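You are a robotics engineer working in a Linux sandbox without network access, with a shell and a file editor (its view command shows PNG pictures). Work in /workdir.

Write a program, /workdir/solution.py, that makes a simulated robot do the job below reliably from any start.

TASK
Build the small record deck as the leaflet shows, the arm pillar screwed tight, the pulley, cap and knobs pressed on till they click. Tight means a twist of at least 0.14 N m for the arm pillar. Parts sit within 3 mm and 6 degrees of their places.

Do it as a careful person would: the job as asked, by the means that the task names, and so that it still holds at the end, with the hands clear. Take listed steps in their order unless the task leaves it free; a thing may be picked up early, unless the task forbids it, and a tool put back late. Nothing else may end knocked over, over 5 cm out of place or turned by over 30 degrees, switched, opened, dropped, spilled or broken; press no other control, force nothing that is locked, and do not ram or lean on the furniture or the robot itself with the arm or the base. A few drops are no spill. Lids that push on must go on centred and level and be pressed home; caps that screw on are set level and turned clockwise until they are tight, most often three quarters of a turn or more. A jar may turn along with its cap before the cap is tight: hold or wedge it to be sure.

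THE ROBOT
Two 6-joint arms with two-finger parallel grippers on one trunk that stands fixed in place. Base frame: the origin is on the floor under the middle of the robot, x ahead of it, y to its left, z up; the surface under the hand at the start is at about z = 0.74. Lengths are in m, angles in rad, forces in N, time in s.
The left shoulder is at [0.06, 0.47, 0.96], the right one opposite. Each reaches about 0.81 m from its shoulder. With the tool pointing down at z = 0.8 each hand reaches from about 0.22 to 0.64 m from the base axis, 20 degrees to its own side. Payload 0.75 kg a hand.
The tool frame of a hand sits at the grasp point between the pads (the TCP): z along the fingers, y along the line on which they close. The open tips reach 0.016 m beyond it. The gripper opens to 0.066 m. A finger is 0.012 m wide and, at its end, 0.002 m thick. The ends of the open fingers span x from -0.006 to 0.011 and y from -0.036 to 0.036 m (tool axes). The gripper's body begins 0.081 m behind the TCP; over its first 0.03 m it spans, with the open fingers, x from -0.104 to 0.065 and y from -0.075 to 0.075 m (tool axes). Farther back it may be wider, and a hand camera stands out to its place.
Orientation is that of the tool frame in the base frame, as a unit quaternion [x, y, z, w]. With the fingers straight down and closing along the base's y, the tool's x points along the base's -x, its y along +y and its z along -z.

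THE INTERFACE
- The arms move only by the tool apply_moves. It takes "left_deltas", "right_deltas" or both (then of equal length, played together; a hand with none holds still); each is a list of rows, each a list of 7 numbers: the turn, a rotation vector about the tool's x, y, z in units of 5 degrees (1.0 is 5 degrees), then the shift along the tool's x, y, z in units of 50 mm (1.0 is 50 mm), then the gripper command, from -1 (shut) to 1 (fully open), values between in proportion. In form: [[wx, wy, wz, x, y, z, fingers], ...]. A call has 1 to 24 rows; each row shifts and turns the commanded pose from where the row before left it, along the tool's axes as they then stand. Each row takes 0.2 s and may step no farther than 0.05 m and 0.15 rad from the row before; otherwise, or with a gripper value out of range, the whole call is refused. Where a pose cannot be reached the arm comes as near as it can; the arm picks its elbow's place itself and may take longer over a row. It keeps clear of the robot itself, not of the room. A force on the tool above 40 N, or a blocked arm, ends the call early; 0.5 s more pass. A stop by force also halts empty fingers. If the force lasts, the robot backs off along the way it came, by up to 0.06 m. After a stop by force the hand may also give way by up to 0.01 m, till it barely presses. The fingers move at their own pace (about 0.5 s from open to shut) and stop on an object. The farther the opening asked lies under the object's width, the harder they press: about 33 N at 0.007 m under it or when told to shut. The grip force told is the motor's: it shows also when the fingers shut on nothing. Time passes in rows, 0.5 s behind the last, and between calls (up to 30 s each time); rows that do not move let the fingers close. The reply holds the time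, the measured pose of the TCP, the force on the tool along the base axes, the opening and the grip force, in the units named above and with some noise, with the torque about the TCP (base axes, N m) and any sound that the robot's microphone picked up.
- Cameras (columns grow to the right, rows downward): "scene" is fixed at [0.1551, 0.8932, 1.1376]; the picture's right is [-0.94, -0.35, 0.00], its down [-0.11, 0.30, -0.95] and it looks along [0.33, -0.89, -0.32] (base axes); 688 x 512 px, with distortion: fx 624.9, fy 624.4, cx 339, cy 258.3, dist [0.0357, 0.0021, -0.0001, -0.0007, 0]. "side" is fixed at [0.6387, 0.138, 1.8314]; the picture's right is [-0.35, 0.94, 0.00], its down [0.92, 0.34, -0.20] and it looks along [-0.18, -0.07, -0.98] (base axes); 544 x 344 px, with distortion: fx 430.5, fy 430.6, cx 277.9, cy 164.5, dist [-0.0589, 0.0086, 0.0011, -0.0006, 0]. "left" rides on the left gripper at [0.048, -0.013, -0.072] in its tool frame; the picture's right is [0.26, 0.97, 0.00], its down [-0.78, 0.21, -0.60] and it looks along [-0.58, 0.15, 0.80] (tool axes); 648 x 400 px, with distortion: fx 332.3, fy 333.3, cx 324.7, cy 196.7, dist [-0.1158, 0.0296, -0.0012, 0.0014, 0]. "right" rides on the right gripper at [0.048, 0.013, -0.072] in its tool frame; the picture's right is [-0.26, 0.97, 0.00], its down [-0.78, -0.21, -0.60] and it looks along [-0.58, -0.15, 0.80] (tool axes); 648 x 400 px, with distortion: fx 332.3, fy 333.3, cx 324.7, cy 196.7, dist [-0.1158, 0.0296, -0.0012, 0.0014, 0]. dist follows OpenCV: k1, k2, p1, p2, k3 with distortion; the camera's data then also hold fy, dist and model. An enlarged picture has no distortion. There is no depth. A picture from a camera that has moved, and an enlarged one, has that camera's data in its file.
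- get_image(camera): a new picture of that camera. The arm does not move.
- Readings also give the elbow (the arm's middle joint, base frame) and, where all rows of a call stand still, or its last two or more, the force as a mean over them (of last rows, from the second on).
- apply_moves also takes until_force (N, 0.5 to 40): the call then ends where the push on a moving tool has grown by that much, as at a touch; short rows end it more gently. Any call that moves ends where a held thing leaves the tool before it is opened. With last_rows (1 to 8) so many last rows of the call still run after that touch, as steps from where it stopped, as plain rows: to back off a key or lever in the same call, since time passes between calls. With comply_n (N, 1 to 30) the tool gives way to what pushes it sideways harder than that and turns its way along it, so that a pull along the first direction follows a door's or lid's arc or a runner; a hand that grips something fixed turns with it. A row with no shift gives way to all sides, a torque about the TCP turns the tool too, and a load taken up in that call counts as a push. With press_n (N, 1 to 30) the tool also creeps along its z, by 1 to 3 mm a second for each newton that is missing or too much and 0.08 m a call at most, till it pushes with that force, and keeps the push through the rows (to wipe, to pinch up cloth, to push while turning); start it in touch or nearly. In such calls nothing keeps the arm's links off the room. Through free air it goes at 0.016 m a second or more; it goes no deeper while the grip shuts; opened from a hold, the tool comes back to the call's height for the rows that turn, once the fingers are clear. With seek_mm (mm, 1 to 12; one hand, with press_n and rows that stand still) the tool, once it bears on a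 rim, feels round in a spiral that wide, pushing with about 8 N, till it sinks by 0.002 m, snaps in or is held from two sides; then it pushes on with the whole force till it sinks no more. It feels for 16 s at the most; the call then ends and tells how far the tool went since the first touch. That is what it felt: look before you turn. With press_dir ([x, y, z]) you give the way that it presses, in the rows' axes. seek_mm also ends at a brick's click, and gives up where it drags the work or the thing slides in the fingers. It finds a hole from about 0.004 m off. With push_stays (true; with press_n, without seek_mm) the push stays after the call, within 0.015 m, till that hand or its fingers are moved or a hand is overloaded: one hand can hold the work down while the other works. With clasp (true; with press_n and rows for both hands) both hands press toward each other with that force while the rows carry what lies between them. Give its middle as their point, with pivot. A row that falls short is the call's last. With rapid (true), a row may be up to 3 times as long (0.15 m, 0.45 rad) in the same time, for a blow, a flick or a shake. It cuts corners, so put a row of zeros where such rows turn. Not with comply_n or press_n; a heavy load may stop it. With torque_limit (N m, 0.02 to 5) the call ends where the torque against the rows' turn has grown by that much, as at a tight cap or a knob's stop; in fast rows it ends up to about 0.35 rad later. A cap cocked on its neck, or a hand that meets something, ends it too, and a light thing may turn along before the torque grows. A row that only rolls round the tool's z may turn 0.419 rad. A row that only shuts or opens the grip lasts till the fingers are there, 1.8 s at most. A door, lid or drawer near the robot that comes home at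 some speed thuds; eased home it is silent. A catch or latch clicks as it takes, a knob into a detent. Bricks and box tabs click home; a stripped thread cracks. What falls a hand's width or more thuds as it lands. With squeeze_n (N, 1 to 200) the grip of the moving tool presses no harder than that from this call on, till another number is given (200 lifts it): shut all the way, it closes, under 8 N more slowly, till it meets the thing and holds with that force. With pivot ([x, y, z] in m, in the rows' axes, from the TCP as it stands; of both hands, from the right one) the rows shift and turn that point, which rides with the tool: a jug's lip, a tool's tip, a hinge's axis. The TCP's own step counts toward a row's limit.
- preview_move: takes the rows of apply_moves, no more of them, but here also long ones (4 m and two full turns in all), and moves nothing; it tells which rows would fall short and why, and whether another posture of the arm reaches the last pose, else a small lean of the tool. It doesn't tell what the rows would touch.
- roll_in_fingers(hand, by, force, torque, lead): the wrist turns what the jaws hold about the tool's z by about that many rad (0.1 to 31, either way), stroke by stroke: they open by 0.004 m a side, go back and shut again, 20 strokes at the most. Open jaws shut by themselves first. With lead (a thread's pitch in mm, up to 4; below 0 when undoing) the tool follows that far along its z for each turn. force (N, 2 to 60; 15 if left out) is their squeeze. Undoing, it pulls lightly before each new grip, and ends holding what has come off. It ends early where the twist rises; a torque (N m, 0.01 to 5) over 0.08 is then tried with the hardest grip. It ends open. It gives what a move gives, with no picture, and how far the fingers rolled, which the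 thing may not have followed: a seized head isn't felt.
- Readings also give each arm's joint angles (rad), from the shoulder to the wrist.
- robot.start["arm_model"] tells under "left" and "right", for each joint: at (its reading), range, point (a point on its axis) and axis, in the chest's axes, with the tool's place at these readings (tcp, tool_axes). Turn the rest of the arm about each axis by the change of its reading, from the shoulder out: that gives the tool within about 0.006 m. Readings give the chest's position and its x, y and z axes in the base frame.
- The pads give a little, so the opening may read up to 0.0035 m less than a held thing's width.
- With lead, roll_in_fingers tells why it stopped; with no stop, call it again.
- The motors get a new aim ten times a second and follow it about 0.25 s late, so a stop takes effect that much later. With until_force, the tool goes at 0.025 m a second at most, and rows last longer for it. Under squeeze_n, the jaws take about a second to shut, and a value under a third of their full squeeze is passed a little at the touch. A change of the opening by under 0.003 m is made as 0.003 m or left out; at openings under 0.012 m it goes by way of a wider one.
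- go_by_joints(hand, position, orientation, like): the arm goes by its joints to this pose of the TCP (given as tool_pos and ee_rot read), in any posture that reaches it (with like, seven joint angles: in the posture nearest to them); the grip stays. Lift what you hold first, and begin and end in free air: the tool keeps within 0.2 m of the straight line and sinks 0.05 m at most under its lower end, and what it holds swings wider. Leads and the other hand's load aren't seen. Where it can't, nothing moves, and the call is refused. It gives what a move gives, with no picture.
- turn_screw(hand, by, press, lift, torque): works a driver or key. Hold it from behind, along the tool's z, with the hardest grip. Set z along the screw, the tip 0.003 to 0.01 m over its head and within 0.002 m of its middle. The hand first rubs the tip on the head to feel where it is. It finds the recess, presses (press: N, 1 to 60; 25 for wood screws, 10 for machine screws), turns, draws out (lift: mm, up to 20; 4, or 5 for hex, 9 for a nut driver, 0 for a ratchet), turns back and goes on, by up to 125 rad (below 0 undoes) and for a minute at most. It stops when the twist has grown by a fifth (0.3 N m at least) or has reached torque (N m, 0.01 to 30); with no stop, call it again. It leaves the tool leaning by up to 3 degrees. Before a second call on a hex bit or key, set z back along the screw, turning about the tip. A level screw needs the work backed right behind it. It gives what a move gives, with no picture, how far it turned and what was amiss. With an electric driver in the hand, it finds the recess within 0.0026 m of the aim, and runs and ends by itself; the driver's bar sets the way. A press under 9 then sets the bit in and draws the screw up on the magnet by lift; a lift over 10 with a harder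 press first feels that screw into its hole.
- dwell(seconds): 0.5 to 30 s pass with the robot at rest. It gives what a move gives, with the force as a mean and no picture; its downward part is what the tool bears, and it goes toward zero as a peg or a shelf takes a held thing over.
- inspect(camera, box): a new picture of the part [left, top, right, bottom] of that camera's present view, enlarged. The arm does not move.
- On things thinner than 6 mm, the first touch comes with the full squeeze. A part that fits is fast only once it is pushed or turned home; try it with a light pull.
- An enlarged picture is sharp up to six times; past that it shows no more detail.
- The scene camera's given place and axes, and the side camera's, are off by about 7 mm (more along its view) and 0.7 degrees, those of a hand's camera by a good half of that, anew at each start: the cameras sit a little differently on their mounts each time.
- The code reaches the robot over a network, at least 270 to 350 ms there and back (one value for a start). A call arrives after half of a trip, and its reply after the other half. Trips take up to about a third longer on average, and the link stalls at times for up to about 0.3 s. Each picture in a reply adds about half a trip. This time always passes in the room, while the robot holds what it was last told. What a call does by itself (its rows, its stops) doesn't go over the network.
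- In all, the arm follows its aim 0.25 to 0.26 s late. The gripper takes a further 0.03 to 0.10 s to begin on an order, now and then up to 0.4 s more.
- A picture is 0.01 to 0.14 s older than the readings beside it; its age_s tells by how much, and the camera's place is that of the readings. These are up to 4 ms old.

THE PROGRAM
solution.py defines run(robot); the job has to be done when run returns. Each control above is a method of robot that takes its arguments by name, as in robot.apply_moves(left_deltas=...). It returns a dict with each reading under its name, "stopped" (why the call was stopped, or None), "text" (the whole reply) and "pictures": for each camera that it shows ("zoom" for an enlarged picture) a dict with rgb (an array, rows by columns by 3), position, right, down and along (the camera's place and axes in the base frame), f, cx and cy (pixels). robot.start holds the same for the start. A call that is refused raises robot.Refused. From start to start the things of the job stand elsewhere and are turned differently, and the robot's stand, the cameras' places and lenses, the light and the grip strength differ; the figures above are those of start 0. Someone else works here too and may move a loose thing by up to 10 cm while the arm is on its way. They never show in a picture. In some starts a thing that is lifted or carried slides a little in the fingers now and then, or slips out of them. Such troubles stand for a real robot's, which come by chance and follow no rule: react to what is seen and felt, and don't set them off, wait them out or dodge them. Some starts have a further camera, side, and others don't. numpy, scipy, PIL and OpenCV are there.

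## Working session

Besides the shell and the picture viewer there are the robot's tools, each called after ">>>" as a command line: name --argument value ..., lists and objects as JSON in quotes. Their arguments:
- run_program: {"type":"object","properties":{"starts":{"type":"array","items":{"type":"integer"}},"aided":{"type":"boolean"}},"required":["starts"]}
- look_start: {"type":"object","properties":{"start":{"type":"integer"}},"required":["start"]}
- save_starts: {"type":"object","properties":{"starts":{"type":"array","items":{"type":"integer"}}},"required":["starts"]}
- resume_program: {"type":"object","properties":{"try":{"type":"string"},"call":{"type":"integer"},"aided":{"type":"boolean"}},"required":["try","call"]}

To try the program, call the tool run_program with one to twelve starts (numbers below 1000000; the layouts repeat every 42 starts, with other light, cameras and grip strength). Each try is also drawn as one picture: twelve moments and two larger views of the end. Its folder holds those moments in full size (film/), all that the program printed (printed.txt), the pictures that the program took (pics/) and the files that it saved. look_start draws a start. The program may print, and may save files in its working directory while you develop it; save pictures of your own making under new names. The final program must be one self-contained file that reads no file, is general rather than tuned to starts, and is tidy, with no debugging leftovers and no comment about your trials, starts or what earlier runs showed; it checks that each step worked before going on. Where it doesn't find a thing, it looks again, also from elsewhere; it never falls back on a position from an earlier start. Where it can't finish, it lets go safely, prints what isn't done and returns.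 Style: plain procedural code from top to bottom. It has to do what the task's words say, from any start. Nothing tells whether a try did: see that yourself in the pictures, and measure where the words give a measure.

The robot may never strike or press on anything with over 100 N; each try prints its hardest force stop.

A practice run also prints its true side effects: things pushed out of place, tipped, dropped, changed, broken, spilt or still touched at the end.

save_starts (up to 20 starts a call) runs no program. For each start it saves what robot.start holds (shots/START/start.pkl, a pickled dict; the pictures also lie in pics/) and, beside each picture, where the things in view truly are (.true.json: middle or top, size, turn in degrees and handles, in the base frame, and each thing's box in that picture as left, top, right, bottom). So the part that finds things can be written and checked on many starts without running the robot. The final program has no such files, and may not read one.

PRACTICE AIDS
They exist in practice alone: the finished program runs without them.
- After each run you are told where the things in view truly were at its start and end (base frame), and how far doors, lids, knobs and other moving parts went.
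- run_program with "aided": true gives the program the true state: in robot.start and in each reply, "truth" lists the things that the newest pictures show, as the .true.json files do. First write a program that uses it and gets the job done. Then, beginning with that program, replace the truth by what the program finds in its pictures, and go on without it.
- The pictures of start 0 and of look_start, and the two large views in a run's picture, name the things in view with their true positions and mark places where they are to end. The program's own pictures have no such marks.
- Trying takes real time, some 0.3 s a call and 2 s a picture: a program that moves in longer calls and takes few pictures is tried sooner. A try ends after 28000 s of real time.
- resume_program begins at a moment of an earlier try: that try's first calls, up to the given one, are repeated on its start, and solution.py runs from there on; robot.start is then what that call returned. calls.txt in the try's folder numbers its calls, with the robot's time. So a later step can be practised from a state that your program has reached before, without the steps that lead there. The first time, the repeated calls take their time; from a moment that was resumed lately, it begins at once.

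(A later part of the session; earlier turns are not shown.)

```bash
cd /workdir; cat src/i_planning.py src/j_finding.py
```

```text
# ---------------------------------------------------------------- planning
# A part goes to its seat in one grasp, or by way of put-downs that let it change hands or be turned over.

BACK_OFF, LIFT = 0.035, 0.04
FAIR_COST = 1.2


def list_liberties():
    """Ways of bending a grasp in a tight place, the mildest first: (cost, change of the tool's pose, finger room)."""
    pad = frame(PAD_POINTS[1])
    turns = [(0, np.zeros(3))] + [(angle / 12, axis * angle * side * DEG) for side in (-1, 1)
                                  for axis, angle in ((EX, 10), (EZ, 14), (EX, 18), (EX, 26))]
    return sorted([(cost + 0.2 * abs(aside) + 0.2 * back + 0.05 * (12 - room),
                    frame((aside * MM, 0, -back * MM)) @ pad @ frame(R=rot(turn)) @ inv(pad), room * MM)
                   for cost, turn in turns for aside in (0, -2.5, 2.5) for back in (0, 2.5) for room in (12, 6)],
                  key=lambda liberty: liberty[0])


LIBERTIES = list_liberties()


def reach_margin(arm, T):
    q = joints_for(arm, T) - S.calibration[arm.state][:6]
    return np.minimum(q - JOINT_LOW, JOINT_HIGH - q).min(-1)


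def moved(poses, shifts):
    poses = poses.copy()
    poses[..., :3, 3] += shifts
    return poses


def tool_costs(arm, tools, gap, ground, run_in):
    """What speaks against each of these tool poses, which the held part reaches by sliding along `run_in`."""
    costs, live = np.full(len(tools), np.inf), np.flatnonzero(tools[:, 2, 2] < -0.35)
    stages = np.array([tools[live], moved(tools[live], -BACK_OFF * tools[live, :3, 2]), moved(tools[live], -run_in)])
    margin = np.minimum(reach_margin(arm, stages).min(0), reach_margin(arm, moved(stages[2], EZ * 0.01)))
    points, maps = hand_points(gap)
    good = margin > 0
    for every in (12, 1):
        good[good] = clearance(ground, stages[:, good], points[::every], maps[::every]).min(0) > 0.3 * MM
    free = clearance(ground, stages[:, good], points, maps + 1).min(0)
    costs[live[good]] = (0.25 * (1 + stages[0, good, 2, 2]) + 4 * np.clip(0.25 - margin[good], 0, None) ** 2
                         + np.interp(free, np.array([-20, -2, 0, 3]) * MM, (1.0, 0.6, 0.2, 0))
                         + 0.02 * np.abs(joints_for(arm, stages[0, good])[:, 5]))
    return costs


def grasp_costs(part, grasps, pose, ground, run_in=-EZ * LIFT, liberty=LIBERTIES[0]):
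    """For each arm and grasp: the least cost of holding the part at this pose, and the tool pose that has it."""
    tools = pose @ part.symmetries @ (grasps.poses @ liberty[1])[:, None]
    costs = np.zeros((len(S.arms),) + tools.shape[:2])
    for n, arm in enumerate(S.arms):
        for width in set(grasps.widths):
            alike = tools[grasps.widths == width]
            costs[n, grasps.widths == width] = tool_costs(
                arm, alike.reshape(-1, 4, 4), width + liberty[2], ground, run_in).reshape(alike.shape[:2])
    return costs.min(2) + liberty[0], tools[np.arange(len(tools)), costs.argmin(2)]


def seat_costs(part, grasps, ground):
    run_in = base_pose(part)[:3, :3] @ part.way * (part.depth + 0.008)
    costs, tools = grasp_costs(part, grasps, base_pose(part) @ part.seat, ground, run_in)
    return 2 * costs, tools


def free_spots(part, ground):
    """Level places with room for the part, first those that both arms reach best."""
    spots = []
    for height in (S.board[2, 3], plinth_pose()[2, 3]):
        room = cv2.distanceTransform((np.abs(ground[EXACT] - height) < 0.7 * MM).astype(np.uint8), cv2.DIST_L2, 5) * MM
        grid = np.argwhere(room[::8, ::8] > min(part.radius, 0.04) + 0.008) * 8
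        spots.append(np.c_[grid * MM + MAP_CORNER, np.full(len(grid), height), np.minimum(room[tuple(grid.T)], 0.07)])
    spots, chosen = np.vstack(spots), []
    distances = np.array([np.linalg.norm(spots[:, :2] - arm.shoulder[:2], axis=1) for arm in S.arms])
    for unease in [distances.max(0)] * 4 + [np.abs(own - 0.5) for own in distances] * 2:
        unease = unease - 1.5 * spots[:, 3]
        for spot in chosen:
            unease = unease + (np.linalg.norm(spots[:, :3] - spot, axis=1) < 0.05)
        chosen.append(spots[unease.argmin(), :3])
    return chosen


def stop_overs(part, ground):
    """The poses in which the part may be set down, each with the cost of getting from there to the seat, and that
    cost for each arm and grasp with the part in the hand."""
    places = []
    for spot in free_spots(part, ground):
        for stance in part.stances:
            for R in headings(part, stance, 12) if stance is not UPRIGHT or part.stands else []:
                pose = resting(part, R, spot)
                if clearance(ground, pose, part.skin, ROOMY) > -5 * MM:
                    places.append(SimpleNamespace(pose=pose, risk=1.3 if part.round and abs(R[2, 2]) < 0.5 else 1.0,
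                                                  costs=grasp_costs(part, part.grasps, pose, ground)[0]))
    ahead = seat_costs(part, part.grasps, ground)[0]
    for _ in range(4):
        for place in places:
            place.ahead = place.risk + (place.costs + ahead + part.grasps.costs).min()
            ahead = np.minimum(ahead, place.costs + place.ahead)
    return places, ahead


def plan_pick(part):
    """The arm, tool pose and grasp with which the best way to the seat begins; None if there is no way."""
    ground = ground_map(bodies([part]))
    ahead, places, best = seat_costs(part, part.grasps, ground)[0], None, None
    if not np.isfinite(ahead).any():
        return None
    for liberty in LIBERTIES:
        start, tools = grasp_costs(part, part.grasps, part.pose, ground, liberty=liberty)
        start = start + part.grasps.costs + part.mishaps
        if places is None and (start + ahead).min() > FAIR_COST:
            places, ahead = stop_overs(part, ground)
        n, grasp = np.unravel_index((start + ahead).argmin(), ahead.shape)
        if (start + ahead)[n, grasp] < (best.cost if best else np.inf):
            held = inv(tools[n, grasp] @ inv(liberty[1])) @ part.pose
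            best = SimpleNamespace(arm=S.arms[n], tool=tools[n, grasp], grasp=grasp, part_in_hand=held, width=part.grasps.widths[grasp],
                                   room=liberty[2], cost=(start + ahead)[n, grasp], own_cost=start[n, grasp], places=places)
        if best and best.own_cost < liberty[0] + 0.6:
            break
    return best


def plan_place(arm, places):
    """Where the held part goes next: the tool's pose, and whether that is at the part's seat. None if nowhere."""
    part, n, ground = arm.held, S.arms.index(arm), ground_map(bodies())
    grasps = SimpleNamespace(poses=inv(arm.grasp)[None], widths=np.array([arm.gap]))
    costs, tools = seat_costs(part, grasps, ground)
    options = [(costs[n, 0], tools[n, 0], True)]
    if costs[n, 0] > FAIR_COST:
        for place in places or stop_overs(part, ground)[0]:
            costs, tools = grasp_costs(part, grasps, place.pose, ground)
            options.append((costs[n, 0] + min(place.ahead, 20), tools[n, 0], False))
    cost, tool, final = min(options, key=lambda option: option[0])
    return (tool, final) if np.isfinite(cost) else None


# ---------------------------------------------------------------- finding the parts
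# Colours are judged against the board's green, as ranges of log(red / green), log(blue / green) and log(brightness).

COLOURS = {
    "black": ((0.04, 0.22), (0.03, 0.22), (-3, -0.35)), "brass": ((0.12, 0.36), (-0.7, -0.13), (-1.2, 1)),
    "cream": ((0.11, 0.22), (-0.11, 0.02), (-0.45, 0.9)), "metal": ((0.05, 0.18), (0.07, 0.28), (-1.4, 1)),
    "orange": ((0.48, 1.2), (-0.9, -0.17), (-1.2, 0.7)), "red": ((0.42, 1.3), (-0.05, 0.25), (-1.6, 0.3)),
    "cork": ((0.28, 0.45), (-0.3, -0.1), (-0.6, 0.5)), "hole": ((-0.1, 1.2), (-0.9, 0.3), (-3, -0.75))}
COLOUR_SOFTNESS = (0.035, 0.04, 0.15)
SEARCH_STEP = 2 * MM


def learn_green(views):
    """Notes how the board looks in each hand's camera."""
    board = carry(S.board, np.mgrid[-380:381:10, -150:151:10, 0:1].reshape(3, -1).T * MM)
    for arm in S.arms:
        seen = np.vstack([sample(view.levels[0], project(view, board[shown(view, board)])[0])
                          for view in views if view.arm is arm])
        greenness = np.log((seen[:, 1] + 12) ** 2 / (seen[:, 0] + 12) / (seen[:, 2] + 12))
        arm.green = np.median(seen[greenness > np.percentile(greenness, 50)], axis=0)


def colour_map(view, colour):
    """How well each pixel of the half-size picture matches the colour, from 0 to 1."""
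    if colour not in view.cache:
        red, green, blue = cv2.split(np.log((level(view, 1) + np.float32(12)) / (view.arm.green + 12)))
        tints = (red - green, blue - green, (red + green + blue) / 3)
        miss = sum(((tint - np.clip(tint, *span)) / soft) ** 2
                   for tint, span, soft in zip(tints, COLOURS[colour], COLOUR_SOFTNESS))
        view.cache[colour] = np.exp(-0.5 * miss).astype(np.float16)
    return view.cache[colour]


def colour_charts(views, colours):
    """Maps of where the views agree on each colour with edges nearby, at three heights over the ground."""
    points = carry(S.board, np.moveaxis(np.mgrid[-510:510:3, -222:222:3, 0:1][..., 0], 0, -1) * MM)
    points[..., 2] = height_at(fixed_ground(), points)
    raised = points + EZ * np.array([9, 20, 33]).reshape(3, 1, 1, 1) * MM
    charts, total = {colour: np.zeros(raised.shape[:3]) for colour in colours}, np.full(raised.shape[:3], 0.1)
    for view in views:
        distance = np.linalg.norm(raised - view.pose[:3, 3], axis=3)
        seen = distance < 0.45
        seen[seen] = shown(view, raised[seen])
        column, row = np.round(project(view, raised[seen])[0] / 2).astype(int).T
        weight = (0.25 / np.maximum(distance[seen], 0.2)) ** 3
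        busy = np.minimum(0.15 + 2.5 * cv2.GaussianBlur(edge_maps(view, 1).astype(np.float32).max(0), (0, 0), 2), 1)[row, column]
        total[seen] += weight
        for colour in colours:
            charts[colour][seen] += weight * busy * colour_map(view, colour)[row, column]
    return {colour: chart / total for colour, chart in charts.items()}, points


def likely_places(part, charts, points):
    """The places where a patch of the part's colour and size stands out, the clearest first."""
    size = (0.65 if part.colour == "red" else 0.5) * part.core.bound / (3 * MM)
    standing_out = np.max([cv2.GaussianBlur(chart, (0, 0), size) - 0.8 * cv2.GaussianBlur(chart, (0, 0), 2.5 * size)
                           for chart in charts[part.colour]], axis=0)
    peaks = (standing_out >= cv2.dilate(standing_out, np.ones((9, 9)))) & (standing_out > 0.12 * standing_out.max())
    return points[peaks][np.argsort(-standing_out[peaks])]


def visible_patches(shape, T, view):
    """The pixels and colours of the sample points on those faces of the shape that the view shows."""
    points, normals, colours = shape.patches
    eye = carry(inv(T), view.pose[:3, 3])
    seen = np.flatnonzero((unit(eye - points) * normals).sum(1) > 0.25)
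    seen = seen[~hidden(shape.solids, points[seen], eye) & shown(view, carry(T, points[seen]))]
    return project(view, carry(T, points[seen]))[0], colours[seen]


def lookup(maps, layers, pixels):
    spots = np.clip(np.round(pixels).astype(int), 0, np.array(maps.shape[:0:-1]) - 1)
    return maps[layers, spots[..., 1], spots[..., 0]].astype(np.float32)


def colour_matches(shape, T, view, offsets):
    """How well each visible patch has its colour, for each of these offsets in the picture."""
    pixels, colours = visible_patches(shape, T, view)
    matches = np.zeros((len(offsets), len(pixels)))
    for colour in set(colours):
        matches[:, colours == colour] = lookup(colour_map(view, colour)[None], 0, (pixels[colours == colour] + offsets[:, None]) / 2)
    return np.where(colours == "metal", 0.65 + 0.25 * matches, matches)  # Bare metal mirrors whatever is near.


def merit(edges, colours):
    return edges * (0.25 + 0.75 * colours)


def orientations(part, place):
    """The ways in which the part may lie at this place: level, or tipped over the board's edge."""
    turns = [R for stance in part.stances for R in headings(part, stance, 60 if part.name == "arm" else 18)]
    local = carry(inv(S.board), place)
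    for axis, half in ((EX, 0.39), (EY, 0.16)):
        if abs(abs(local @ axis) - half) < 0.022 and part.radius < 0.05:
            hinge = np.cross(EZ, S.board[:3, :3] @ axis * np.sign(local @ axis))
            turns += [rot(hinge * tilt * DEG) @ R for R in turns[:19] for tilt in (18, 38)]
    return turns


def pose_guesses(part, views, place, reach, ground):
    """For each orientation, the best pose of the part on the ground within reach of the place; the best first."""
    steps = np.arange(-reach, reach + 1e-6, SEARCH_STEP)
    shifts, guesses = np.array([(x, y, 0) for x in steps for y in steps]), []
    for R in orientations(part, place):
        T = frame((place - R @ part.core.centre) * (1, 1, 0), R)
        corners = carry(T, part.shape.corners)
        shifts[:, 2] = (height_at(ground, corners + shifts[:, None]) - corners[:, 2]).max(1)
        rise = EZ * np.median(shifts[:, 2])
        T, edges, colours = shifted(T, rise), [], []
        for view in views:
            _, pixels, normals, depth = visible_edges(part.shape, T, view, 3)
            if len(pixels) < 8:
                continue
            core = carry(T, part.core.centre)
            offsets = project(view, core + shifts - rise)[0] - project(view, core)[0]
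            n = int(np.clip(np.round(np.log2(0.7 * SEARCH_STEP * view.f / np.median(depth))), 0, 4))
            every = len(pixels) // 60 + 1
            ways = np.round(np.arctan2(normals[::every, 1], normals[::every, 0]) / (np.pi / 8)).astype(int) % 8
            edges.append(lookup(edge_maps(view, n), ways, (pixels[::every] + offsets[:, None]) / 2 ** n + 1))
            colours.append(colour_matches(part.shape, T, view, offsets))
        if edges:
            edges, colours = np.hstack(edges), np.hstack(colours)
            scores = merit(edges.sum(1) / (edges.shape[1] + 10), colours.sum(1) / (colours.shape[1] + 1))
            guesses.append((scores.max(), shifted(T, shifts[scores.argmax()] - rise)))
    return sorted(guesses, key=lambda guess: -guess[0])


def judge(part, pose, views):
    """The merit of a pose by its edges and the colours inside them; each view may be off by a millimetre or two."""
    fits = [fit_pose(part.shape, pose, [view], stiffness(1.5 * MM, 0.01), np.array([1.3, 0.8, 0.5]) * MM) for view in views]
    colours = np.hstack([colour_matches(part.shape, fit.pose, view, np.zeros((1, 2))) for fit, view in zip(fits, views)])
    counts = np.array([min(fit.count, 120) for fit in fits])
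    edges = np.exp(counts @ np.log([fit.score + 0.01 for fit in fits]) / (counts.sum() + 1e-9))
    return merit(edges * counts.sum() / (counts.sum() + 10), colours.sum() / (colours.size + 1))


def about(T, point, prior):
    """A prior on the twist of a point of the thing, restated for the twist of the thing's frame."""
    lever = np.eye(6)
    lever[:3, 3:] = np.cross(T[:3, :3] @ point, np.eye(3))
    return lever.T @ prior @ lever


def refine(part, views, guess):
    prior = about(guess, part.middle, stiffness((4 * MM, 4 * MM, 2 * MM), (0.12, 0.12, 0.2)))
    widths = np.array([4, 2.5, 2, 1.3, 1][0 if part.radius > 0.05 else 2:]) * MM
    fit = fit_pose(part.shape, guess, views, prior, widths)
    fit.merit = judge(part, fit.pose, views) * (0.9 if fit.pose[2, 2] < -0.7 and not part.two_faced else 1)
    return fit


def views_of(place, radius, views, things):
    """The nearest views that show the place, with only those blockers that may hide something within the radius."""
    found = []
    for view in sorted(views, key=lambda view: norm(view.pose[:3, 3] - place)):
        eye, near = view.pose[:3, 3], []
        for shape, T in view.blockers + things:
            offsets = carry(T, [solid.centre for solid in shape.solids]) - eye
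            along = np.clip(offsets @ unit(place - eye), 0, norm(place - eye))
            aside = np.linalg.norm(offsets - np.outer(along, unit(place - eye)), axis=1) - radius * along / norm(place - eye)
            solids = [solid for solid, gap in zip(shape.solids, aside) if gap < solid.bound]
            near += [(SimpleNamespace(solids=solids), T)] if solids else []
        view = SimpleNamespace(**{**vars(view), "blockers": near})
        if len(found) < 5 and shown(view, place + EZ * np.array([[0.012], [0.02]])).any():
            found.append(view)
    return found


def search_part(part, views, places, reach):
    """The best fit of the part near any of these places; None if no view shows them."""
    ground, things = fixed_ground(), bodies([part])[2:]
    sights = [views_of(place, part.radius * 1.5 + reach + 0.02, views, things) for place in places]
    guesses = [(score - 0.02 * rank, T, own) for place, own in zip(places, sights)
               for rank, (score, T) in enumerate(pose_guesses(part, own[:3], place, reach, ground)[:5])]
    fits = [refine(part, own, T) for _, T, own in sorted(guesses, key=lambda guess: -guess[0])[:10]]
    return max(fits, key=lambda fit: fit.merit, default=None)


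def taken(place, part):
    """Whether another part is known to lie at this place."""
    return any(norm((carry(pose_of(other), other.core.centre) - place)[:2]) < 0.85 * other.core.bound
               for other in S.parts if other is not part and other.pose is not None)


def find_parts(views):
    """Looks for all parts whose place isn't known in these views, the bulkiest first."""
    missing = sorted([part for part in S.parts if part.pose is None], key=lambda part: -part.radius)
    charts, points = colour_charts([facing(view, bodies()[2:]) for view in views], {part.colour for part in missing})
    for part in missing:
        places = [place for place in likely_places(part, charts, points) if not taken(place, part)]
        fit = search_part(part, views, places[:10 if part.colour == "metal" else 5], 14 * MM + 0.1 * part.core.bound)
        part.fit = fit
        if fit and fit.merit > 0.17:
            part.pose = fit.pose
```

```bash
cd /workdir; cat src/k_handling.py src/l_screwing.py src/m_job.py src/y_dev.py exp/run_a.py
```

```text
# ---------------------------------------------------------------- measuring a part from near

GOOD_MERIT = 0.24


def box_round(part, pose, margin):
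    return (carry(pose, part.shape.corners)[:, None] + margin * np.r_[np.eye(3), -np.eye(3)]).reshape(-1, 3)


def spread_of(part, pose, shift, turn):
    """The covariance of a twist of the part's pose, from the spreads of its core along and about the axes."""
    return np.linalg.inv(about(pose, part.core.centre, stiffness(shift, turn)))


def examine(part):
    """Looks at a loose part from near and from two sides and fits it afresh; false if it isn't there."""
    place, ground, views = carry(part.pose, part.middle), ground_map(bodies()), []
    arm = min(S.arms, key=lambda arm: norm(place - arm.shoulder))
    for turn in (-0.7, 0.7):
        T = viewpoint(arm, ground, place, 0.14 + part.radius, turn + S.random.uniform(-0.25, 0.25), 0.55)
        views += [] if T is None else [look_from(arm, T, box_round(part, part.pose, 0.015))]
    foot = carry(part.pose, part.core.centre) - EZ * 0.012
    fit = search_part(part, views, [foot], 10 * MM)
    note('examine', part, fit, views)
    part.pose = fit.pose if fit and fit.merit > GOOD_MERIT else None
    return part.pose is not None


def measure(part, expected, view, spread):
    """The part's pose as this view shows it, or None if it isn't near the expected one."""
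    fit = fit_near(part.shape, expected, view, (spread + spread.T) / 2)
    fit.merit = judge(part, fit.pose, [view])
    note('measure', part, fit, [view], expected)
    return fit.pose if fit.merit > GOOD_MERIT else None


def measure_grasp(arm, view, loose=1.0):
    """Fits the held part between the fingers, which keep it centred and square but let it slide and turn."""
    part, axes = arm.held, view.tool[:3, :3]
    expected, turned = view.tool @ arm.grasp, np.kron(np.eye(2), axes)
    spread = turned @ np.diag(np.r_[np.array([2, 0.4, 2]) * MM, np.array([1.2, 5, 1.2]) * DEG] ** 2) @ turned.T
    if part.name == "arm":
        spread[3:, 3:] += np.outer(expected[:3, 2], expected[:3, 2]) * (5 * DEG) ** 2
    spread = np.linalg.inv(about(expected, inv(arm.grasp)[:3, 3], np.linalg.inv(spread * loose ** 2)))
    bare = SimpleNamespace(**{**vars(view), "blockers": view.blockers[:1]})
    pose = measure(part, expected, bare, spread)
    if pose is not None:
        arm.grasp = inv(view.tool) @ pose
    return pose is not None


def check_grasp(arm, loose=1.0):
    """Makes sure that the part is still in the hand, and finds how it sits there."""
    if abs(arm.gap + 1.5 * MM - arm.width) > 5 * MM:
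        raise Setback("it is not between the fingers")
    view = shot(arm, box_round(arm.held, true_tool(arm) @ arm.grasp, 4 * MM * loose))
    if not (measure_grasp(arm, view, loose) or measure_grasp(arm, view, 3 * loose)):
        raise Setback("it is not seen between the fingers")


# ---------------------------------------------------------------- picking up and putting down

def backed(T, distance):
    return shifted(T, -distance * T[:3, 2])


def grip(part, move):
    """Takes hold of the part as planned, after a last look from just before it."""
    arm, planned = move.arm, pose_of(part)
    arm.opening = min(FULL_GAP, move.width + move.room)
    go(arm, backed(move.tool, BACK_OFF))
    view = facing(shot(arm, box_round(part, planned, 8 * MM)), bodies([part])[2:])
    pose = measure(part, planned, view, spread_of(part, planned, np.array([2.5, 2.5, 1.2]) * MM, 0.03))
    if pose is None:
        raise Setback("it is no longer where it was")
    tool = pose @ inv(planned) @ move.tool
    must(glide(arm, backed(tool, 0.017)))
    close_in(arm, tool, PAD_POINTS[1], tool[:3, 2], 0.013, 0.2 * move.room)
    must(glide(arm, backed(tool, 0.002), stride=0.008))
    close_in(arm, tool, PAD_POINTS[1], tool[:3, 2], -0.002, 1.2 * MM)
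    middle = carry(inv(true_tool(arm)) @ pose @ inv(move.part_in_hand), PAD_POINTS[1])
    set_fingers(arm, 0)
    arm.held, arm.width = part, move.width
    arm.grasp = shifted(move.part_in_hand, (middle - PAD_POINTS[1]) * (1, 0, 1))
    note('closed', part, None, [], np.r_[arm.gap, middle - PAD_POINTS[1]] * 1000)


def pick_up(part, move):
    grip(part, move)
    part.pose, part.mounted = None, False
    must(glide(move.arm, shifted(true_tool(move.arm), EZ * 0.025), stride=0.008))
    check_grasp(move.arm)


def let_go(arm):
    """Opens the fingers and draws them back."""
    tool = true_tool(arm)
    set_fingers(arm, arm.width + FINGER_ROOM)
    arm.held = None
    glide(arm, backed(tool, BACK_OFF), stride=0.008, free=False)


def put_down(arm, tool):
    part, pose = arm.held, tool @ arm.grasp
    go(arm, shifted(tool, EZ * 0.025))
    check_grasp(arm)
    tool = pose @ inv(arm.grasp)
    must(glide(arm, shifted(tool, EZ * 0.003), stride=0.008))
    for _ in range(3):
        short = miss_of(arm, tool, np.zeros(3), -EZ)[1]
        if short < -1.5 * MM or force_on(arm)[2] > 5.5:
            break
        must(nudge(arm, np.zeros(3), -EZ * (short + 2 * MM), -EZ, free=False))
    part.pose = shifted(true_tool(arm) @ arm.grasp, -EZ * miss_of(arm, tool, np.zeros(3), -EZ)[1])
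    note('down', part, None, [], np.r_[(true_tool(arm)[:3, 3] - tool[:3, 3]) * 1000, force_on(arm)])
    let_go(arm)


# ---------------------------------------------------------------- mounting

def measure_base(part, view):
    """Where the part's base stands as seen from the hand, in the frame in which the hand's pose is reckoned."""
    things, pose = [(other.shape, pose_of(other)) for other in S.parts if other.mounted], plinth_pose()
    if len(visible_edges(SHAPES["plinth"], pose, facing(view, things), 4)[0]) > 70:
        if not sight_plinth(view, things):
            raise Setback("the plinth is not where it was")
        pose = plinth_pose()
    if part.base:
        base = part_named(part.base)
        spread = spread_of(base, pose_of(base), 0.6 * MM, np.array([0.7, 0.7, 1.2]) * DEG)
        pose = measure(base, pose_of(base), facing(view, bodies([base])[2:]), spread)
        if pose is None:
            raise Setback("the %s is not where it was" % base.label)
    return true_tool(view.arm, view.q) @ inv(view.tool) @ pose


def nearest_seat(part, base, pose):
    """Among the poses that count as seated on this base, the one turned most like the given pose."""
    seats = base @ part.seat @ part.symmetries
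    seat = seats[(seats[:, :3, :3] * pose[:3, :3]).sum((1, 2)).argmax()]
    return seat @ frame(R=rot(EZ * rotvec(seat[:3, :3].T @ pose[:3, :3]) * part.round))


def line_up(arm, tool):
    """Brings the held part to just before its seat; returns the tool's pose at the seat, the way in and the point
    of the part that goes first, in the tool's frame."""
    part = arm.held
    way = base_pose(part)[:3, :3] @ part.way
    go(arm, shifted(tool, -way * (part.depth + 0.008) + EZ * 0.01))
    check_grasp(arm)
    for last in (False, True):
        view = shot(arm)
        base = measure_base(part, view)
        if last and not measure_grasp(arm, view, 0.4):
            check_grasp(arm)
        tool, way = nearest_seat(part, base, true_tool(arm) @ arm.grasp) @ inv(arm.grasp), base[:3, :3] @ part.way
        if not last or norm(twist_between(true_tool(arm), tool)[3:]) > 2 * DEG:
            must(glide(arm, shifted(tool, -way * (part.depth + 0.008) + (EZ + way * way[2] ** 2) * 0.002), stride=0.006))
    mouths = np.array([part.mouth, 2 * part.middle - part.mouth][:1 + part.two_faced])
    mouth = carry(arm.grasp, mouths[(carry(tool @ arm.grasp, mouths) @ way).argmax()])
    close_in(arm, tool, mouth, way, part.depth + 1.5 * MM, 0.7 * MM)
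    return tool, way, mouth


def slide_in(arm, tool, way, mouth):
    """Slides the part toward its seat in short steps; returns how far short of it it has come to rest."""
    depth = arm.held.depth
    aim, short = depth + 1 * MM, miss_of(arm, tool, mouth, way)[1]
    while aim > -3 * MM and short - aim < 5 * MM:
        aim = max(min(aim, short) - (3.5 if short > depth - 4 * MM else 6) * MM, -3 * MM)
        across = miss_of(arm, tool, mouth, way)[0]
        must(nudge(arm, mouth, across * (0.8 if short > depth - 2 * MM else 0.3) + way * (short - aim), way, free=False))
        across, short = miss_of(arm, tool, mouth, way)
        note('slide', arm.held, None, [], np.r_[np.r_[aim, short, across] * 1000, force_on(arm)])
    return short


def feel_in(arm, tool, way, mouth):
    """Lets the arm feel round for the hole; returns how far short of its seat the part is then."""
    send_rows(arm, np.zeros((4, 6)), press_n=9, seek_mm=4, press_dir=[float(v) for v in way @ true_tool(arm)[:3, :3]])
    guess_command(arm)
    across, short = miss_of(arm, tool, mouth, way)
    note('seek', arm.held, None, [], (np.r_[short, across] * 1000, force_on(arm), S.reading["text"].splitlines()[-2:]))
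    return short


def install(arm, tool):
    part = arm.held
    tool, way, mouth = line_up(arm, tool)
    short = slide_in(arm, tool, way, mouth)
    if short > part.depth - 4 * MM:
        short = feel_in(arm, tool, way, mouth)
    if short > part.depth - 4 * MM:
        glide(arm, shifted(tool, -way * (part.depth + 0.006)), free=False)
        raise Setback("it did not go on")
    for force in (7, 12):
        if 2 * MM < short and part.fastening != "screw":
            must(lean(arm, way * force, mouth))
            across, short = miss_of(arm, tool, mouth, way)
            note('lean', part, None, [], np.r_[np.r_[short, across] * 1000, force_on(arm)])
    part.pose = inv(plinth_pose()) @ nearest_seat(part, base_pose(part), true_tool(arm) @ arm.grasp)
    part.mounted = True
    let_go(arm)
    loosen_plinth(0.5 * MM, 0.15 * DEG)


def seat_error(part):
    """Looks at a mounted part: how far it is short of its seat, how far to the side of it, and how much turned."""
    arm = min(S.arms, key=lambda arm: norm(pose_of(part)[:3, 3] - arm.shoulder))
    T = viewpoint(arm, ground_map(bodies()), carry(pose_of(part), part.middle), 0.13 + part.radius,
                  S.random.uniform(-0.6, 0.6), 0.9)
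    if T is None:
        raise Setback("it cannot be seen")
    whole = look_from(arm, T)
    base = measure_base(part, whole)
    seat, way = nearest_seat(part, base, pose_of(part)), base[:3, :3] @ part.way
    view = facing(shot(arm, box_round(part, seat, 8 * MM)), bodies([part])[2:])
    spread = spread_of(part, seat, 0.6 * MM, 1.5 * DEG)
    spread[:3, :3] += np.outer(way, way) * (4 * MM) ** 2
    pose = measure(part, seat, view, spread)
    if pose is None:
        part.pose, part.mounted = None, False
        raise Setback("it is not on its seat")
    error = twist_between(pose, nearest_seat(part, base, pose))
    part.pose = inv(plinth_pose()) @ base_pose(part) @ inv(base) @ pose
    note('seated', part, None, [], (inv(base) @ pose)[:3, 3] * 1000)
    return error[:3] @ way, norm(np.cross(error[:3], way)), norm(error[3:])


def plan_press(part):
    """The arm and the tool pose for pressing on the middle of the part's top, and the point of the tips that does it."""
    top, ground = carry(pose_of(part), EZ * part.shape.corners[:, 2].max()), ground_map(bodies([part]))
    options = []
    for arm in S.arms:
        turns = [tool_turned(heading(top - arm.shoulder) + turn, tilt) for tilt in GRASP_TILTS[:10]
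                 for turn in np.arange(-0.9, 1, 0.3)]
        tips = [FINGER_TIP - EX * np.clip(30 * R[2, 0], -5, 5) * MM for R in turns]
        tools = np.array([frame(top - R @ tip, R) for R, tip in zip(turns, tips)])
        costs = tool_costs(arm, moved(tools, -EZ * 2 * MM), 0, ground, -EZ * 0.02)
        options.append((costs.min(), arm, tools[costs.argmin()], tips[costs.argmin()]))
    cost, arm, tool, tip = min(options, key=lambda option: option[0])
    if not np.isfinite(cost):
        raise Setback("it cannot be reached for pressing")
    return arm, tool, tip


def press_home(part):
    """Presses on the part's top with the shut finger tips till it clicks, or with all due force."""
    arm, tool, tip = plan_press(part)
    arm.opening, clicks = 0, S.clicks
    go(arm, shifted(tool, EZ * 0.015))
    must(glide(arm, shifted(tool, EZ * 0.005), stride=0.008))
    close_in(arm, tool, tip, -EZ, 1 * MM, 1.2 * MM)
    for force in (6, 14, 22, 28, 33, 33):
        across, short = miss_of(arm, tool, tip, -EZ)
        if S.clicks > clicks or norm(across) > 6 * MM or force_on(arm)[2] > 35 or not lean(arm, 800 * across - EZ * force, tip):
            break
        note('press', part, None, [], np.r_[force, force_on(arm), (carry(true_tool(arm), tip) - carry(tool, tip)) * 1000])
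    lean(arm, np.zeros(3), tip)
    glide(arm, shifted(tool, EZ * 0.02), free=False)
    loosen_plinth(0.5 * MM, 0.15 * DEG)
    return S.clicks > clicks


# ---------------------------------------------------------------- screwing

def plan_stroke(part):
    """The grasp that lets a hand turn the mounted part farthest clockwise in one stroke."""
    pose, ground, count = pose_of(part), ground_map(bodies([part])), len(part.symmetries)
    tools, best = pose @ part.symmetries[::-1] @ part.grasps.poses[:, None], None
    for arm in S.arms:
        costs = tool_costs(arm, tools.reshape(-1, 4, 4), part.grasps.widths[0] + FINGER_ROOM, ground, -EZ * 0.005)
        fine, joints = costs.reshape(-1, count) < 0.45, joints_for(arm, tools)
        linked = fine & np.roll(fine, -1, 1) & (np.abs(np.roll(joints, -1, 1) - joints).max(2) < 0.45)
        runs = np.cumprod([np.roll(linked, -n, 1) for n in range(count // 2)], axis=0).sum(0)
        worth = runs * (1.2 - tools[:, :, 2, 2] - 3 * part.grasps.costs[:, None])
        grasp, first = np.unravel_index(worth.argmax(), worth.shape)
        if runs[grasp, first] > 1 and (best is None or worth.max() > best.worth):
            best = SimpleNamespace(arm=arm, tool=tools[grasp, first], width=part.grasps.widths[0], room=FINGER_ROOM,
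                                   part_in_hand=inv(tools[grasp, first]) @ pose, worth=worth.max(),
                                   angle=runs[grasp, first] * 2 * np.pi / count)
    return best


def turned_about(T, point, angle):
    return frame(point, rot(EZ * angle)) @ frame(-point) @ T


def screw_tight(part):
    move = plan_stroke(part)
    if move is None:
        raise Setback("there is no room to turn it")
    note('stroke', part, None, [], (move.arm.name, move.angle / DEG, angle_between(move.tool[:3, 2], -EZ) / DEG))
    grip(part, move)
    arm = move.arm
    first = true_tool(arm)
    axis = carry(first @ arm.grasp, np.zeros(3))
    for stroke in range(int(np.ceil(8 * np.pi / move.angle))):
        poses = [turned_about(shifted(first, -EZ * 1.5 * MM), axis, -angle) for angle in np.linspace(0, move.angle, 13)]
        for piece_ in (poses[1:5], poses[5:9], poses[9:]):
            must(follow(arm, np.array([reading_for(arm, T) for T in piece_]), free=False))
            moment = np.array(S.reading[arm.name + "_moment"])
            note('turn', part, None, [], np.r_[stroke, moment @ true_tool(arm)[:3, 2], moment, force_on(arm), true_tool(arm)[2, 3] * 1000 - first[2, 3] * 1000, arm.gap * 1000])
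        set_fingers(arm, move.width + FINGER_ROOM)
        must(follow(arm, np.array([reading_for(arm, shifted(T, EZ * 1.5 * MM)) for T in poses[::-1]])))
        view = shot(arm, box_round(part, pose_of(part), 3 * MM))
        note('screwed', part, None, [view], [(t['centre'], t['yaw']) for t in true_of('pillar')])
        set_fingers(arm, 0)
    let_go(arm)
    return True


# ---------------------------------------------------------------- the job

def locate(part):
    """Makes sure where a loose part lies; if it has gone, looks round its last place and then everywhere."""
    for radius in (0.13, 0.25, None, None):
        if part.pose is not None:
            part.last_seen = part.pose[:3, 3]
            if examine(part):
                return
        near = None if radius is None else part.last_seen
        find_parts(survey(table_points(near, radius)))
    raise Setback("it cannot be found")


def advance(part):
    """Takes the next step toward having the part in its place."""
    holder = next((arm for arm in S.arms if arm.held is part), None)
    if holder:
        goal = plan_place(holder, part.places)
        if goal is None:
            raise Setback("there is no place for it")
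        (install if goal[1] else put_down)(holder, goal[0])
    elif not part.mounted:
        locate(part)
        move = plan_pick(part)
        if move is None:
            raise Setback("no hand can bring it to its place")
        note('plan', part, None, [], (move.arm.name, round(angle_between(part.grasps.poses[move.grasp][:3, 2], -EZ) / DEG), round(move.own_cost, 2), round(move.cost, 2)))
        part.places, part.clicks = move.places, S.clicks
        pick_up(part, move)
    else:
        short, aside, turned = seat_error(part)
        note('error', part, None, [], np.array([short * 1000, aside * 1000, turned / DEG]))
        if part.fastening == "click" and not part.fastened:
            part.fastened = S.clicks > part.clicks or press_home(part)
            if not part.fastened:
                raise Setback("it has not clicked")
        elif part.fastening == "screw" and not part.fastened:
            part.fastened = screw_tight(part)
        else:
            part.done = True


def recover(part):
    """After a setback: backs the hands off and finds out whether the part is still held."""
    for arm in S.arms:
        if np.abs(arm.q - PARKED).max() > 0.1:
            if arm.held and abs(arm.gap + 1.5 * MM - arm.width) > 5 * MM:
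                part.last_seen, arm.held = true_tool(arm)[:3, 3], None
            glide(arm, shifted(true_tool(arm), EZ * 0.02), free=False)


def mount(part):
    for _ in range(4):
        try:
            while not part.done:
                advance(part)
            return True
        except Setback as reason:
            print("%s: %s" % (part.label, reason))
            note('SETBACK', part, None, [], reason)
            recover(part)
    return False


# ================================================================ development hooks
import pickle, time, traceback, os
np.set_printoptions(precision=2,suppress=True,linewidth=220)
U6=np.r_[[1000]*3,[57.3]*3]
DEV=SimpleNamespace(views=[],calls=[],n=0,k=0,last_truth=None,log=None,t0=time.time())
class Spy:
    def __init__(s,r): s.r=r; s.start=r.start; s.Refused=r.Refused
    def __getattr__(s,name):
        def call(**k):
            DEV.n+=1; r=getattr(s.r,name)(**k)
            DEV.calls.append((name,k,{a:b for a,b in r.items() if a!='pictures'}))
            if r.get('truth'): DEV.last_truth=r['truth']
            extra=[l for l in r.get('text','').split('\n') if l and not l.startswith(('left','right','t:','chest'))]
            if name not in('get_image','inspect') and (r.get('stopped') or any(w in r['text'] for w in('heard','reach'))): log('  !',name,r.get('stopped'),' | '.join(extra)[:300])
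            return r
        return call
def log(*a):
    if DEV.log is None: DEV.log=open('log.txt','w')
    print('%4d %4.0f'%(DEV.n,time.time()-DEV.t0),*a,file=DEV.log,flush=True)
def dev_draw(view,items,scale=1):
    img=np.ascontiguousarray(view.rgb[:,:,::-1])
    for k,(shape,T) in enumerate(items):
        e,px,n,d=visible_edges(shape,T,view,7)
        for p in px: cv2.circle(img,(int(p[0]*16),int(p[1]*16)),14,[(0,255,0),(255,0,255),(0,255,255),(255,255,0)][k%4],-1,cv2.LINE_AA,4)
    return img
def dev_pack(v):
    d={k:x for k,x in vars(v).items() if k not in('levels','cache','arm','blockers','carried','rgb')}
    d['png']=cv2.imencode('.png',v.rgb)[1]; d['arm']=v.arm.name; d['gap']=v.arm.gap
    return d
def note(what,part,fit,views,more=None):
    DEV.k+=1; s=''
    if fit is not None:
        s='merit %.2f edge %.2f n %d'%(getattr(fit,'merit',0),fit.score,fit.count)
        if what=='measure' or what=='plinth': s+=' moved %s'%(twist_between(more,fit.pose)*U6); more=None
        else: s+=' at %s axis %s'%(carry(fit.pose,part.middle)*1000,fit.pose[:3,2])
    name=part.name if part else 'plinth'
    for i,v in enumerate(views):
        os.makedirs('n',exist_ok=True)
        cv2.imwrite('n/%03d_%s_%s%d.jpg'%(DEV.k,what,name,i),dev_draw(v,[(SHAPES[name],fit.pose)] if fit else []))
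    if views: pickle.dump(dict(views=[dict(dev_pack(v),blockers=v.blockers) for v in views],pose=fit and fit.pose,name=name,green=views[0].arm.__dict__.get('green')),open('n/%03d.pkl'%DEV.k,'wb'))
    log('#%d'%DEV.k,what,name,s,'' if more is None else more)
def dev_dump(**more):
    pickle.dump(dict(views=[dev_pack(v) for v in DEV.views],calls=DEV.calls,n0=DEV.n-len(DEV.calls),cal=S.calibration,doubt=S.doubt,
        mounts={a.name:(a.mount,a.given_mount) for a in S.arms},**more),open('dev.pkl','wb'))
def checkpoint(tag):
    robot=S.robot; S.robot=None; reading=S.reading; S.reading={k:v for k,v in reading.items() if k!='pictures'}
    for seen in S.sightings: seen.rgb=None
    pickle.dump((vars(S),DEV.n),open('ck_%s.pkl'%tag,'wb')); S.robot=robot; log('CHECKPOINT',tag,DEV.n)
def restore(robot,path):
    d,DEV.n=pickle.load(open(path,'rb')); vars(S).update(d); S.robot=robot
    old=S.parts; S.parts=list_parts()
    for a,b in zip(old,S.parts):
        b.pose,b.mounted=a.pose,a.mounted
        for arm in S.arms:
            if arm.held is a: arm.held=b
    if 'left_tool_pos' in robot.start: take_reading(robot.start)
def true_of(label):
    return [t for t in (DEV.last_truth or []) if label.split()[-1] in t['name']]
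def run(robot):
    robot=Spy(robot); start_up(robot)
    try:
        DEV.views+=look_round(); log('survey',len(DEV.views))
        learn_green(DEV.views); S.parts=list_parts(); find_parts(DEV.views)
        log(*['%s %.2f'%(p.name,p.fit.merit) for p in S.parts]); dev_dump(board=S.board)
        for n,part in enumerate(S.parts):
            take_reading(robot.dwell(seconds=0.5)); checkpoint('%d%s'%(n,part.name))
            if not mount(part):
                print("FAILED",part.label)
                if any(a.held for a in S.arms): break
    except Exception: log(traceback.format_exc()); print('CRASH')
    dev_dump(board=S.board)
```

```bash
cd /workdir; cat lg; cat mk; W=170 ./lg 019_start4 4rest 9counterweight 'close None|close plinth' | head -120
```

```text
#!/bin/bash
# lg RUN FROM_TAG TO_TAG [extra-exclude-regex]
awk "/CHECKPOINT $2/{f=1} /CHECKPOINT $3/{if(f&&n++)exit} f{n++;print}" /workdir/runs/$1/log.txt | egrep -v "${4:-zzzz}" | sed -E 's/ +/ /g; s/np.float64//g; s/merit 0.00 //; s/plinth plinth/plinth/; s/^ ?([0-9]+) [0-9]+ /\1 /; s/\[ /[/g; s/ \]/]/g' | cut -c1-${W:-150}
#!/bin/bash
# mk [extra.py]: builds solution.py from the sources; with an argument adds the dev hooks and that file
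cd /workdir
if [ -n "$1" ]; then cat src/[a-w]_*.py src/y_dev.py "$@" > solution.py; else cat src/[a-w]_*.py > solution.py; fi
python3 -m pyflakes solution.py 2>/dev/null | head; python3 -c "import ast;ast.parse(open('solution.py').read())"; wc -l solution.py
275 CHECKPOINT 4rest 275
279 #150 examine rest merit 0.52 edge 0.60 n 670 at [482.59 -376.95 779.29] axis [-0.06 -0.02 1.] 
279 #151 plan rest ('right', 0, (0.0), (0.03))
281 #152 measure rest merit 0.58 edge 0.62 n 345 moved [-0.49 -0.83 -0.29 -0.82 0.79 0.18] 
285 #156 closed rest [16.7 0.5 0.22 1.32]
287 #157 measure rest merit 0.48 edge 0.51 n 470 moved [-0.4 -0.21 0.05 -0.47 -0.39 -0.02] 
289 #158 measure rest merit 0.50 edge 0.52 n 478 moved [-1.61 0.4 0.19 0.43 2.08 -0.09] 
290 #159 plinth edge 0.69 n 108 moved [0.38 -0.17 0.11 -0.01 -0.05 -0.1] 
292 #160 plinth edge 0.72 n 121 moved [0.08 -0.1 0.08 -0.02 -0.02 -0.04] 
292 #161 measure rest merit 0.45 edge 0.46 n 242 moved [-0.21 -0.07 0.14 0.05 -0.09 -0.02] 
300 #169 slide rest [6.47 9.75 -0.43 -0.61 -0. 4.3 2.8 8.2]
301 #170 slide rest [2.97 9.24 -0.27 -0.91 0. 0.3 -0.6 13.3]
302 ! apply_moves stopped in row 4 (right hand): it sank and bears again, or is held from two sides; the commanded pose is now the measured one the right tool went since 
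302 #171 seek rest (array([-2.92, -0.49, -0.76, -0.]), array([-1.5, -1.3, 3.3]), ['stops so far: 3, the hardest at 40 N', 'stopped in row 4 (right hand): it sank and bear
306 #172 plinth edge 0.74 n 238 moved [0.11 0.27 0.23 0.07 -0.03 0.03] 
307 #173 measure rest merit 0.42 edge 0.47 n 306 moved [1.02 0.86 -2.84 0.5 -1.36 0.34] 
307 #174 seated rest [104.15 -18.98 -12.84]
307 #175 error rest [-2.84 1.33 1.49]
308 CHECKPOINT 5pillar 308
312 #176 examine pillar merit 0.71 edge 0.85 n 499 at [546.69 -376.93 777.82] axis [-0.01 -0. 1.] 
312 #177 plan pillar ('right', 10, (0.06), (0.09))
314 #178 measure pillar merit 0.01 edge 0.02 n 277 moved [0.29 -0.35 0.05 0.06 -0.02 0.] 
314 #179 SETBACK pillar it is no longer where it was
319 #180 examine pillar merit 0.02 edge 0.04 n 477 at [552.63 -398.12 766.49] axis [-0.02 -1. 0.] 
321 #181 plinth edge 0.57 n 94 moved [-0.08 0.41 0.9 0.11 -0. 0.02] 
323 #182 plinth edge 0.60 n 196 moved [-0.06 -0.04 0.09 0.01 -0.01 -0.] 
325 #183 plinth edge 0.40 n 29 moved [-0.02 0.03 0.04 0.01 0.01 -0.] 
327 #184 plinth edge 0.56 n 42 moved [-0.15 0.49 0.57 0.1 -0.01 0.04] 
331 #185 examine pillar merit 0.70 edge 0.80 n 506 at [605.19 -299.54 778.31] axis [-0.01 -0. 1.] 
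331 #186 plan pillar ('right', 10, (0.07), (0.09))
333 #187 measure pillar merit 0.65 edge 0.77 n 276 moved [-0.19 -0.12 -0.57 -0.06 -0.01 -0.] 
339 #193 closed pillar [24.8 -0.89 0.25 -2.15]
341 #194 measure pillar merit 0.67 edge 0.77 n 284 moved [-0.27 0.05 0.28 -0.06 0.44 -0.02] 
343 #195 measure pillar merit 0.72 edge 0.82 n 282 moved [-0.06 0.04 0.03 0.1 -0.01 -0.01] 
346 #196 measure pillar merit 0.62 edge 0.70 n 206 moved [-0. -0.11 0.02 -0.02 0.03 0.02] 
347 #198 slide pillar [11.5 12.4 0.61 -1.25 0. 1.8 1.4 2.]
348 #199 slide pillar [8. 10.79 -0.15 -0.55 0. 0.9 1.8 6.3]
349 #200 slide pillar [4.5 10.29 -0.7 -0.77 0. -0.5 0.8 8.5]
350 ! apply_moves stopped in row 4 (right hand): it sank and bears again, or is held from two sides; the commanded pose is now the measured one the right tool went since 
350 #201 seek pillar (array([4.98, -0.47, -0.49, 0.]), array([-7.9, -4.7, -4.5]), ['stops so far: 3, the hardest at 40 N', 'stopped in row 4 (right hand): it sank and bea
354 #202 plinth edge 0.72 n 104 moved [0.28 0.06 0.11 0.03 -0.03 0.05] 
355 #203 measure pillar merit 0.63 edge 0.73 n 270 moved [-0.09 0.59 5.36 0.08 -0.16 -0.] 
355 #204 seated pillar [104.4 54.91 5.36]
355 #205 error pillar [5.36 0.6 0.17]
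355 #206 stroke pillar ('right', (149.99999999999997), 18.020008705688106)
357 #207 measure pillar merit 0.57 edge 0.61 n 262 moved [-0. 0.13 0.21 -0.05 -0.02 -0.] 
362 #212 closed pillar [24.5 0.37 -0.48 -0.15]
363 #213 turn pillar [0. 0.04 0.08 0.3 0.05 10.2 4.9 0.1 -0.34 24.5]
364 #214 turn pillar [0. 0.04 0.21 0.04 0.03 -10.8 -7.2 3.7 -0.51 24.5]
365 #215 turn pillar [0. -0.01 0.21 -0.03 0.07 -14.2 -9.1 3.9 -0.67 24.5]
369 #216 screwed pillar [([0.572, -0.153, 0.815], 130.0)]
371 #217 turn pillar [1. -0.02 -0.12 0.2 0.06 9.6 3.7 -0.3 -0.74 24.5]
372 #218 turn pillar [1. 0.07 0.33 -0.01 0.03 -9.6 -6.5 1.4 -0.92 24.5]
373 #219 turn pillar [1. 0.02 0.35 -0.17 0.1 -13.2 -9.6 1.5 -1.37 24.5]
377 #220 screwed pillar [([0.572, -0.153, 0.815], -21.0)]
379 #221 turn pillar [2. 0.08 0.01 0.32 0.01 5.4 1.7 0.8 -0.55 24.5]
380 #222 turn pillar [2. 0. 0.23 0.08 0.07 -16.1 -9.7 6.1 -1.02 24.5]
381 #223 turn pillar [2. 0.05 0.38 -0.2 0.08 -16.1 -12. 3.8 -1.27 24.5]
385 #224 screwed pillar [([0.572, -0.153, 0.814], -172.0)]
387 #225 turn pillar [3. -0.06 -0.1 0.19 0.1 12.8 5.3 -2.9 -0.52 24.5]
388 #226 turn pillar [3. 0.01 0.21 0.06 0.06 -4.8 -3.6 0.7 -0.71 24.5]
389 #227 turn pillar [3. -0.04 0.2 -0.02 0.09 -11.5 -8.9 1.7 -0.86 24.5]
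393 #228 screwed pillar [([0.572, -0.153, 0.814], 38.0)]
395 #229 turn pillar [4. 0.03 0.12 0.33 0.08 5.9 1.9 0.1 -0.34 24.5]
396 #230 turn pillar [4. 0.05 0.27 0. 0.03 -14.1 -9.2 3.5 -0.61 24.5]
397 #231 turn pillar [4. 0.03 0.3 -0.16 0.07 -15.5 -10.4 4.3 -0.97 24.5]
401 #232 screwed pillar [([0.572, -0.154, 0.813], -113.0)]
403 #233 turn pillar [5. 0.04 0.09 0.32 0.06 3.8 1.4 0.6 0.04 24.5]
404 #234 turn pillar [5. 0.06 0.33 -0.01 0.04 -15.7 -10.9 4.7 -0.34 24.5]
405 #235 turn pillar [5. -0.02 0.28 0.02 0.08 -13.8 -10.5 3.3 -0.68 24.5]
409 #236 screwed pillar [([0.572, -0.153, 0.813], 96.0)]
411 #237 turn pillar [6. -0.01 -0.18 0.24 0.05 8. 2.4 0.3 0.27 24.5]
412 #238 turn pillar [6. 0.02 0.32 -0.05 0.08 -15.1 -10.8 5.1 0.17 24.5]
413 #239 turn pillar [6. -0.1 0.06 0.16 0.09 -11.8 -9.4 3.2 -0.07 24.5]
417 #240 screwed pillar [([0.572, -0.153, 0.812], -53.0)]
419 #241 turn pillar [7. 0.09 0.07 0.32 0. 4.4 2. 1.5 -0.06 24.5]
420 #242 turn pillar [7. -0. 0.09 0.2 0.04 -11.6 -8.5 5. -0.24 24.5]
421 #243 turn pillar [7. 0.04 0.35 -0.09 0.06 -14. -11. 3.4 -0.48 24.5]
425 #244 screwed pillar [([0.572, -0.153, 0.811], 156.0)]
427 #245 turn pillar [8. -0.02 -0.11 0.21 0.06 11.9 5.1 -1.9 0.29 24.5]
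428 #246 turn pillar [8. 0.1 0.39 0.01 0.02 -8.2 -6.1 1.9 0.09 24.5]
429 #247 turn pillar [8. -0. 0.26 -0.12 0.09 -10.6 -7.9 2.6 -0.07 24.5]
433 #248 screwed pillar [([0.573, -0.153, 0.811], 5.0)]
435 #249 turn pillar [9. 0.03 0.1 0.3 0.07 5.9 1.7 0.3 -0.66 24.5]
436 #250 turn pillar [9. -0.25 0.13 0.06 0.3 -15.3 -9.9 4.7 -1.12 24.8]
437 #251 turn pillar [9. -0.21 0.15 -0.23 0.31 -7.6 -9.5 0.5 -0.78 24.1]
441 #252 screwed pillar [([0.572, -0.154, 0.811], -97.0)]
446 #253 plinth edge 0.80 n 103 moved [-0.52 -0.49 -0.39 -0.07 0.12 -0.16] 
447 #254 measure pillar merit 0.67 edge 0.80 n 265 moved [-0.35 0.51 0.54 0.15 -0.38 -0.] 
447 #255 seated pillar [104.48 54.65 0.54]
447 #256 error pillar [0.54 0.62 0.41]
448 CHECKPOINT 6arm 448
452 #257 examine arm merit 0.47 edge 0.64 n 526 at [565.68 -236.24 772.45] axis [0. 0.02 1.] 
452 #258 plan arm ('right', 10, (0.01), (0.04))
454 #259 measure arm merit 0.54 edge 0.65 n 169 moved [-0.64 -0.69 0.81 0.66 -0.7 0.71] 
462 #267 closed arm [21.4 -1.03 -0.39 -3.69]
464 #268 measure arm merit 0.55 edge 0.63 n 228 moved [-0.14 0.09 0.26 1.01 -0.91 -1.19] 
465 ! apply_moves stopped in row 7 (right hand): the arm was blocked; the commanded pose is now the measured one stops so far: 4, the hardest at 40 N | stopped in row 7 (
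465 #269 SETBACK arm the arm was stopped on its way
467 ! apply_moves stopped in row 8 (right hand): the arm was blocked; the commanded pose is now the measured one stops so far: 5, the hardest at 40 N | stopped in row 8 (
467 #270 SETBACK arm the arm was stopped on its way
470 #271 measure arm merit 0.38 edge 0.39 n 224 moved [-0.24 -0.32 -0.47 -0.6 2.09 4.62] 
473 #272 measure arm merit 0.38 edge 0.39 n 228 moved [0.06 0. 0.36 0.16 -0.5 0.05] 
474 #274 slide arm [22.5 23.27 1.92 -1.11 -0. -4.9 -4.2 0.9]
475 #275 slide arm [19. 21.88 -0.65 -1.14 -0. 0.6 1.3 2.6]
476 #276 slide arm [15.5 17.97 -0.46 -1.15 -0. -4.4 -0.8 2.5]
477 #277 slide arm [9.5 13.28 -1.77 -1.64 -0. 1.2 0.8 3.4]
478 #278 slide arm [3.5 6.18 -2.18 -1.64 -0. -0.4 -0.7 3.4]
479 #279 slide arm [-2.5 1.08 -3.22 -1.56 -0. 0.2 0.3 5.2]
480 #280 slide arm [-3. 0.98 -3.43 -1.56 -0. -7.7 -4. 5.2]
484 #281 plinth edge 0.05 n 146 moved [-0.17 0.06 -0. 0. 0.01 0.02] 
484 #282 SETBACK arm the plinth is not where it was
487 #283 plinth edge 0.05 n 189 moved [-0.08 0.02 0.03 0.01 0. 0.01] 
487 #284 SETBACK arm the plinth is not where it was
489 CHECKPOINT 7cap 489
493 #285 examine cap merit 0.04 edge 0.11 n 409 at [444.82 -349.01 762.91] axis [1. -0.09 -0.] 
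495 #286 plinth edge 0.14 n 218 moved [0.21 -0.47 -0.41 -0.06 -0.01 0.02] 
497 #287 plinth edge 0.16 n 170 moved [-0.04 -0.51 -0.69 -0.07 0.04 0.01] 
499 #288 plinth edge 0.09 n 41 moved [-0.04 -0.01 -0.06 -0.01 0.01 -0.] 
501 #289 plinth edge 0.28 n 56 moved [0.02 -0.39 -0.28 -0.04 0.01 -0.01] 
```

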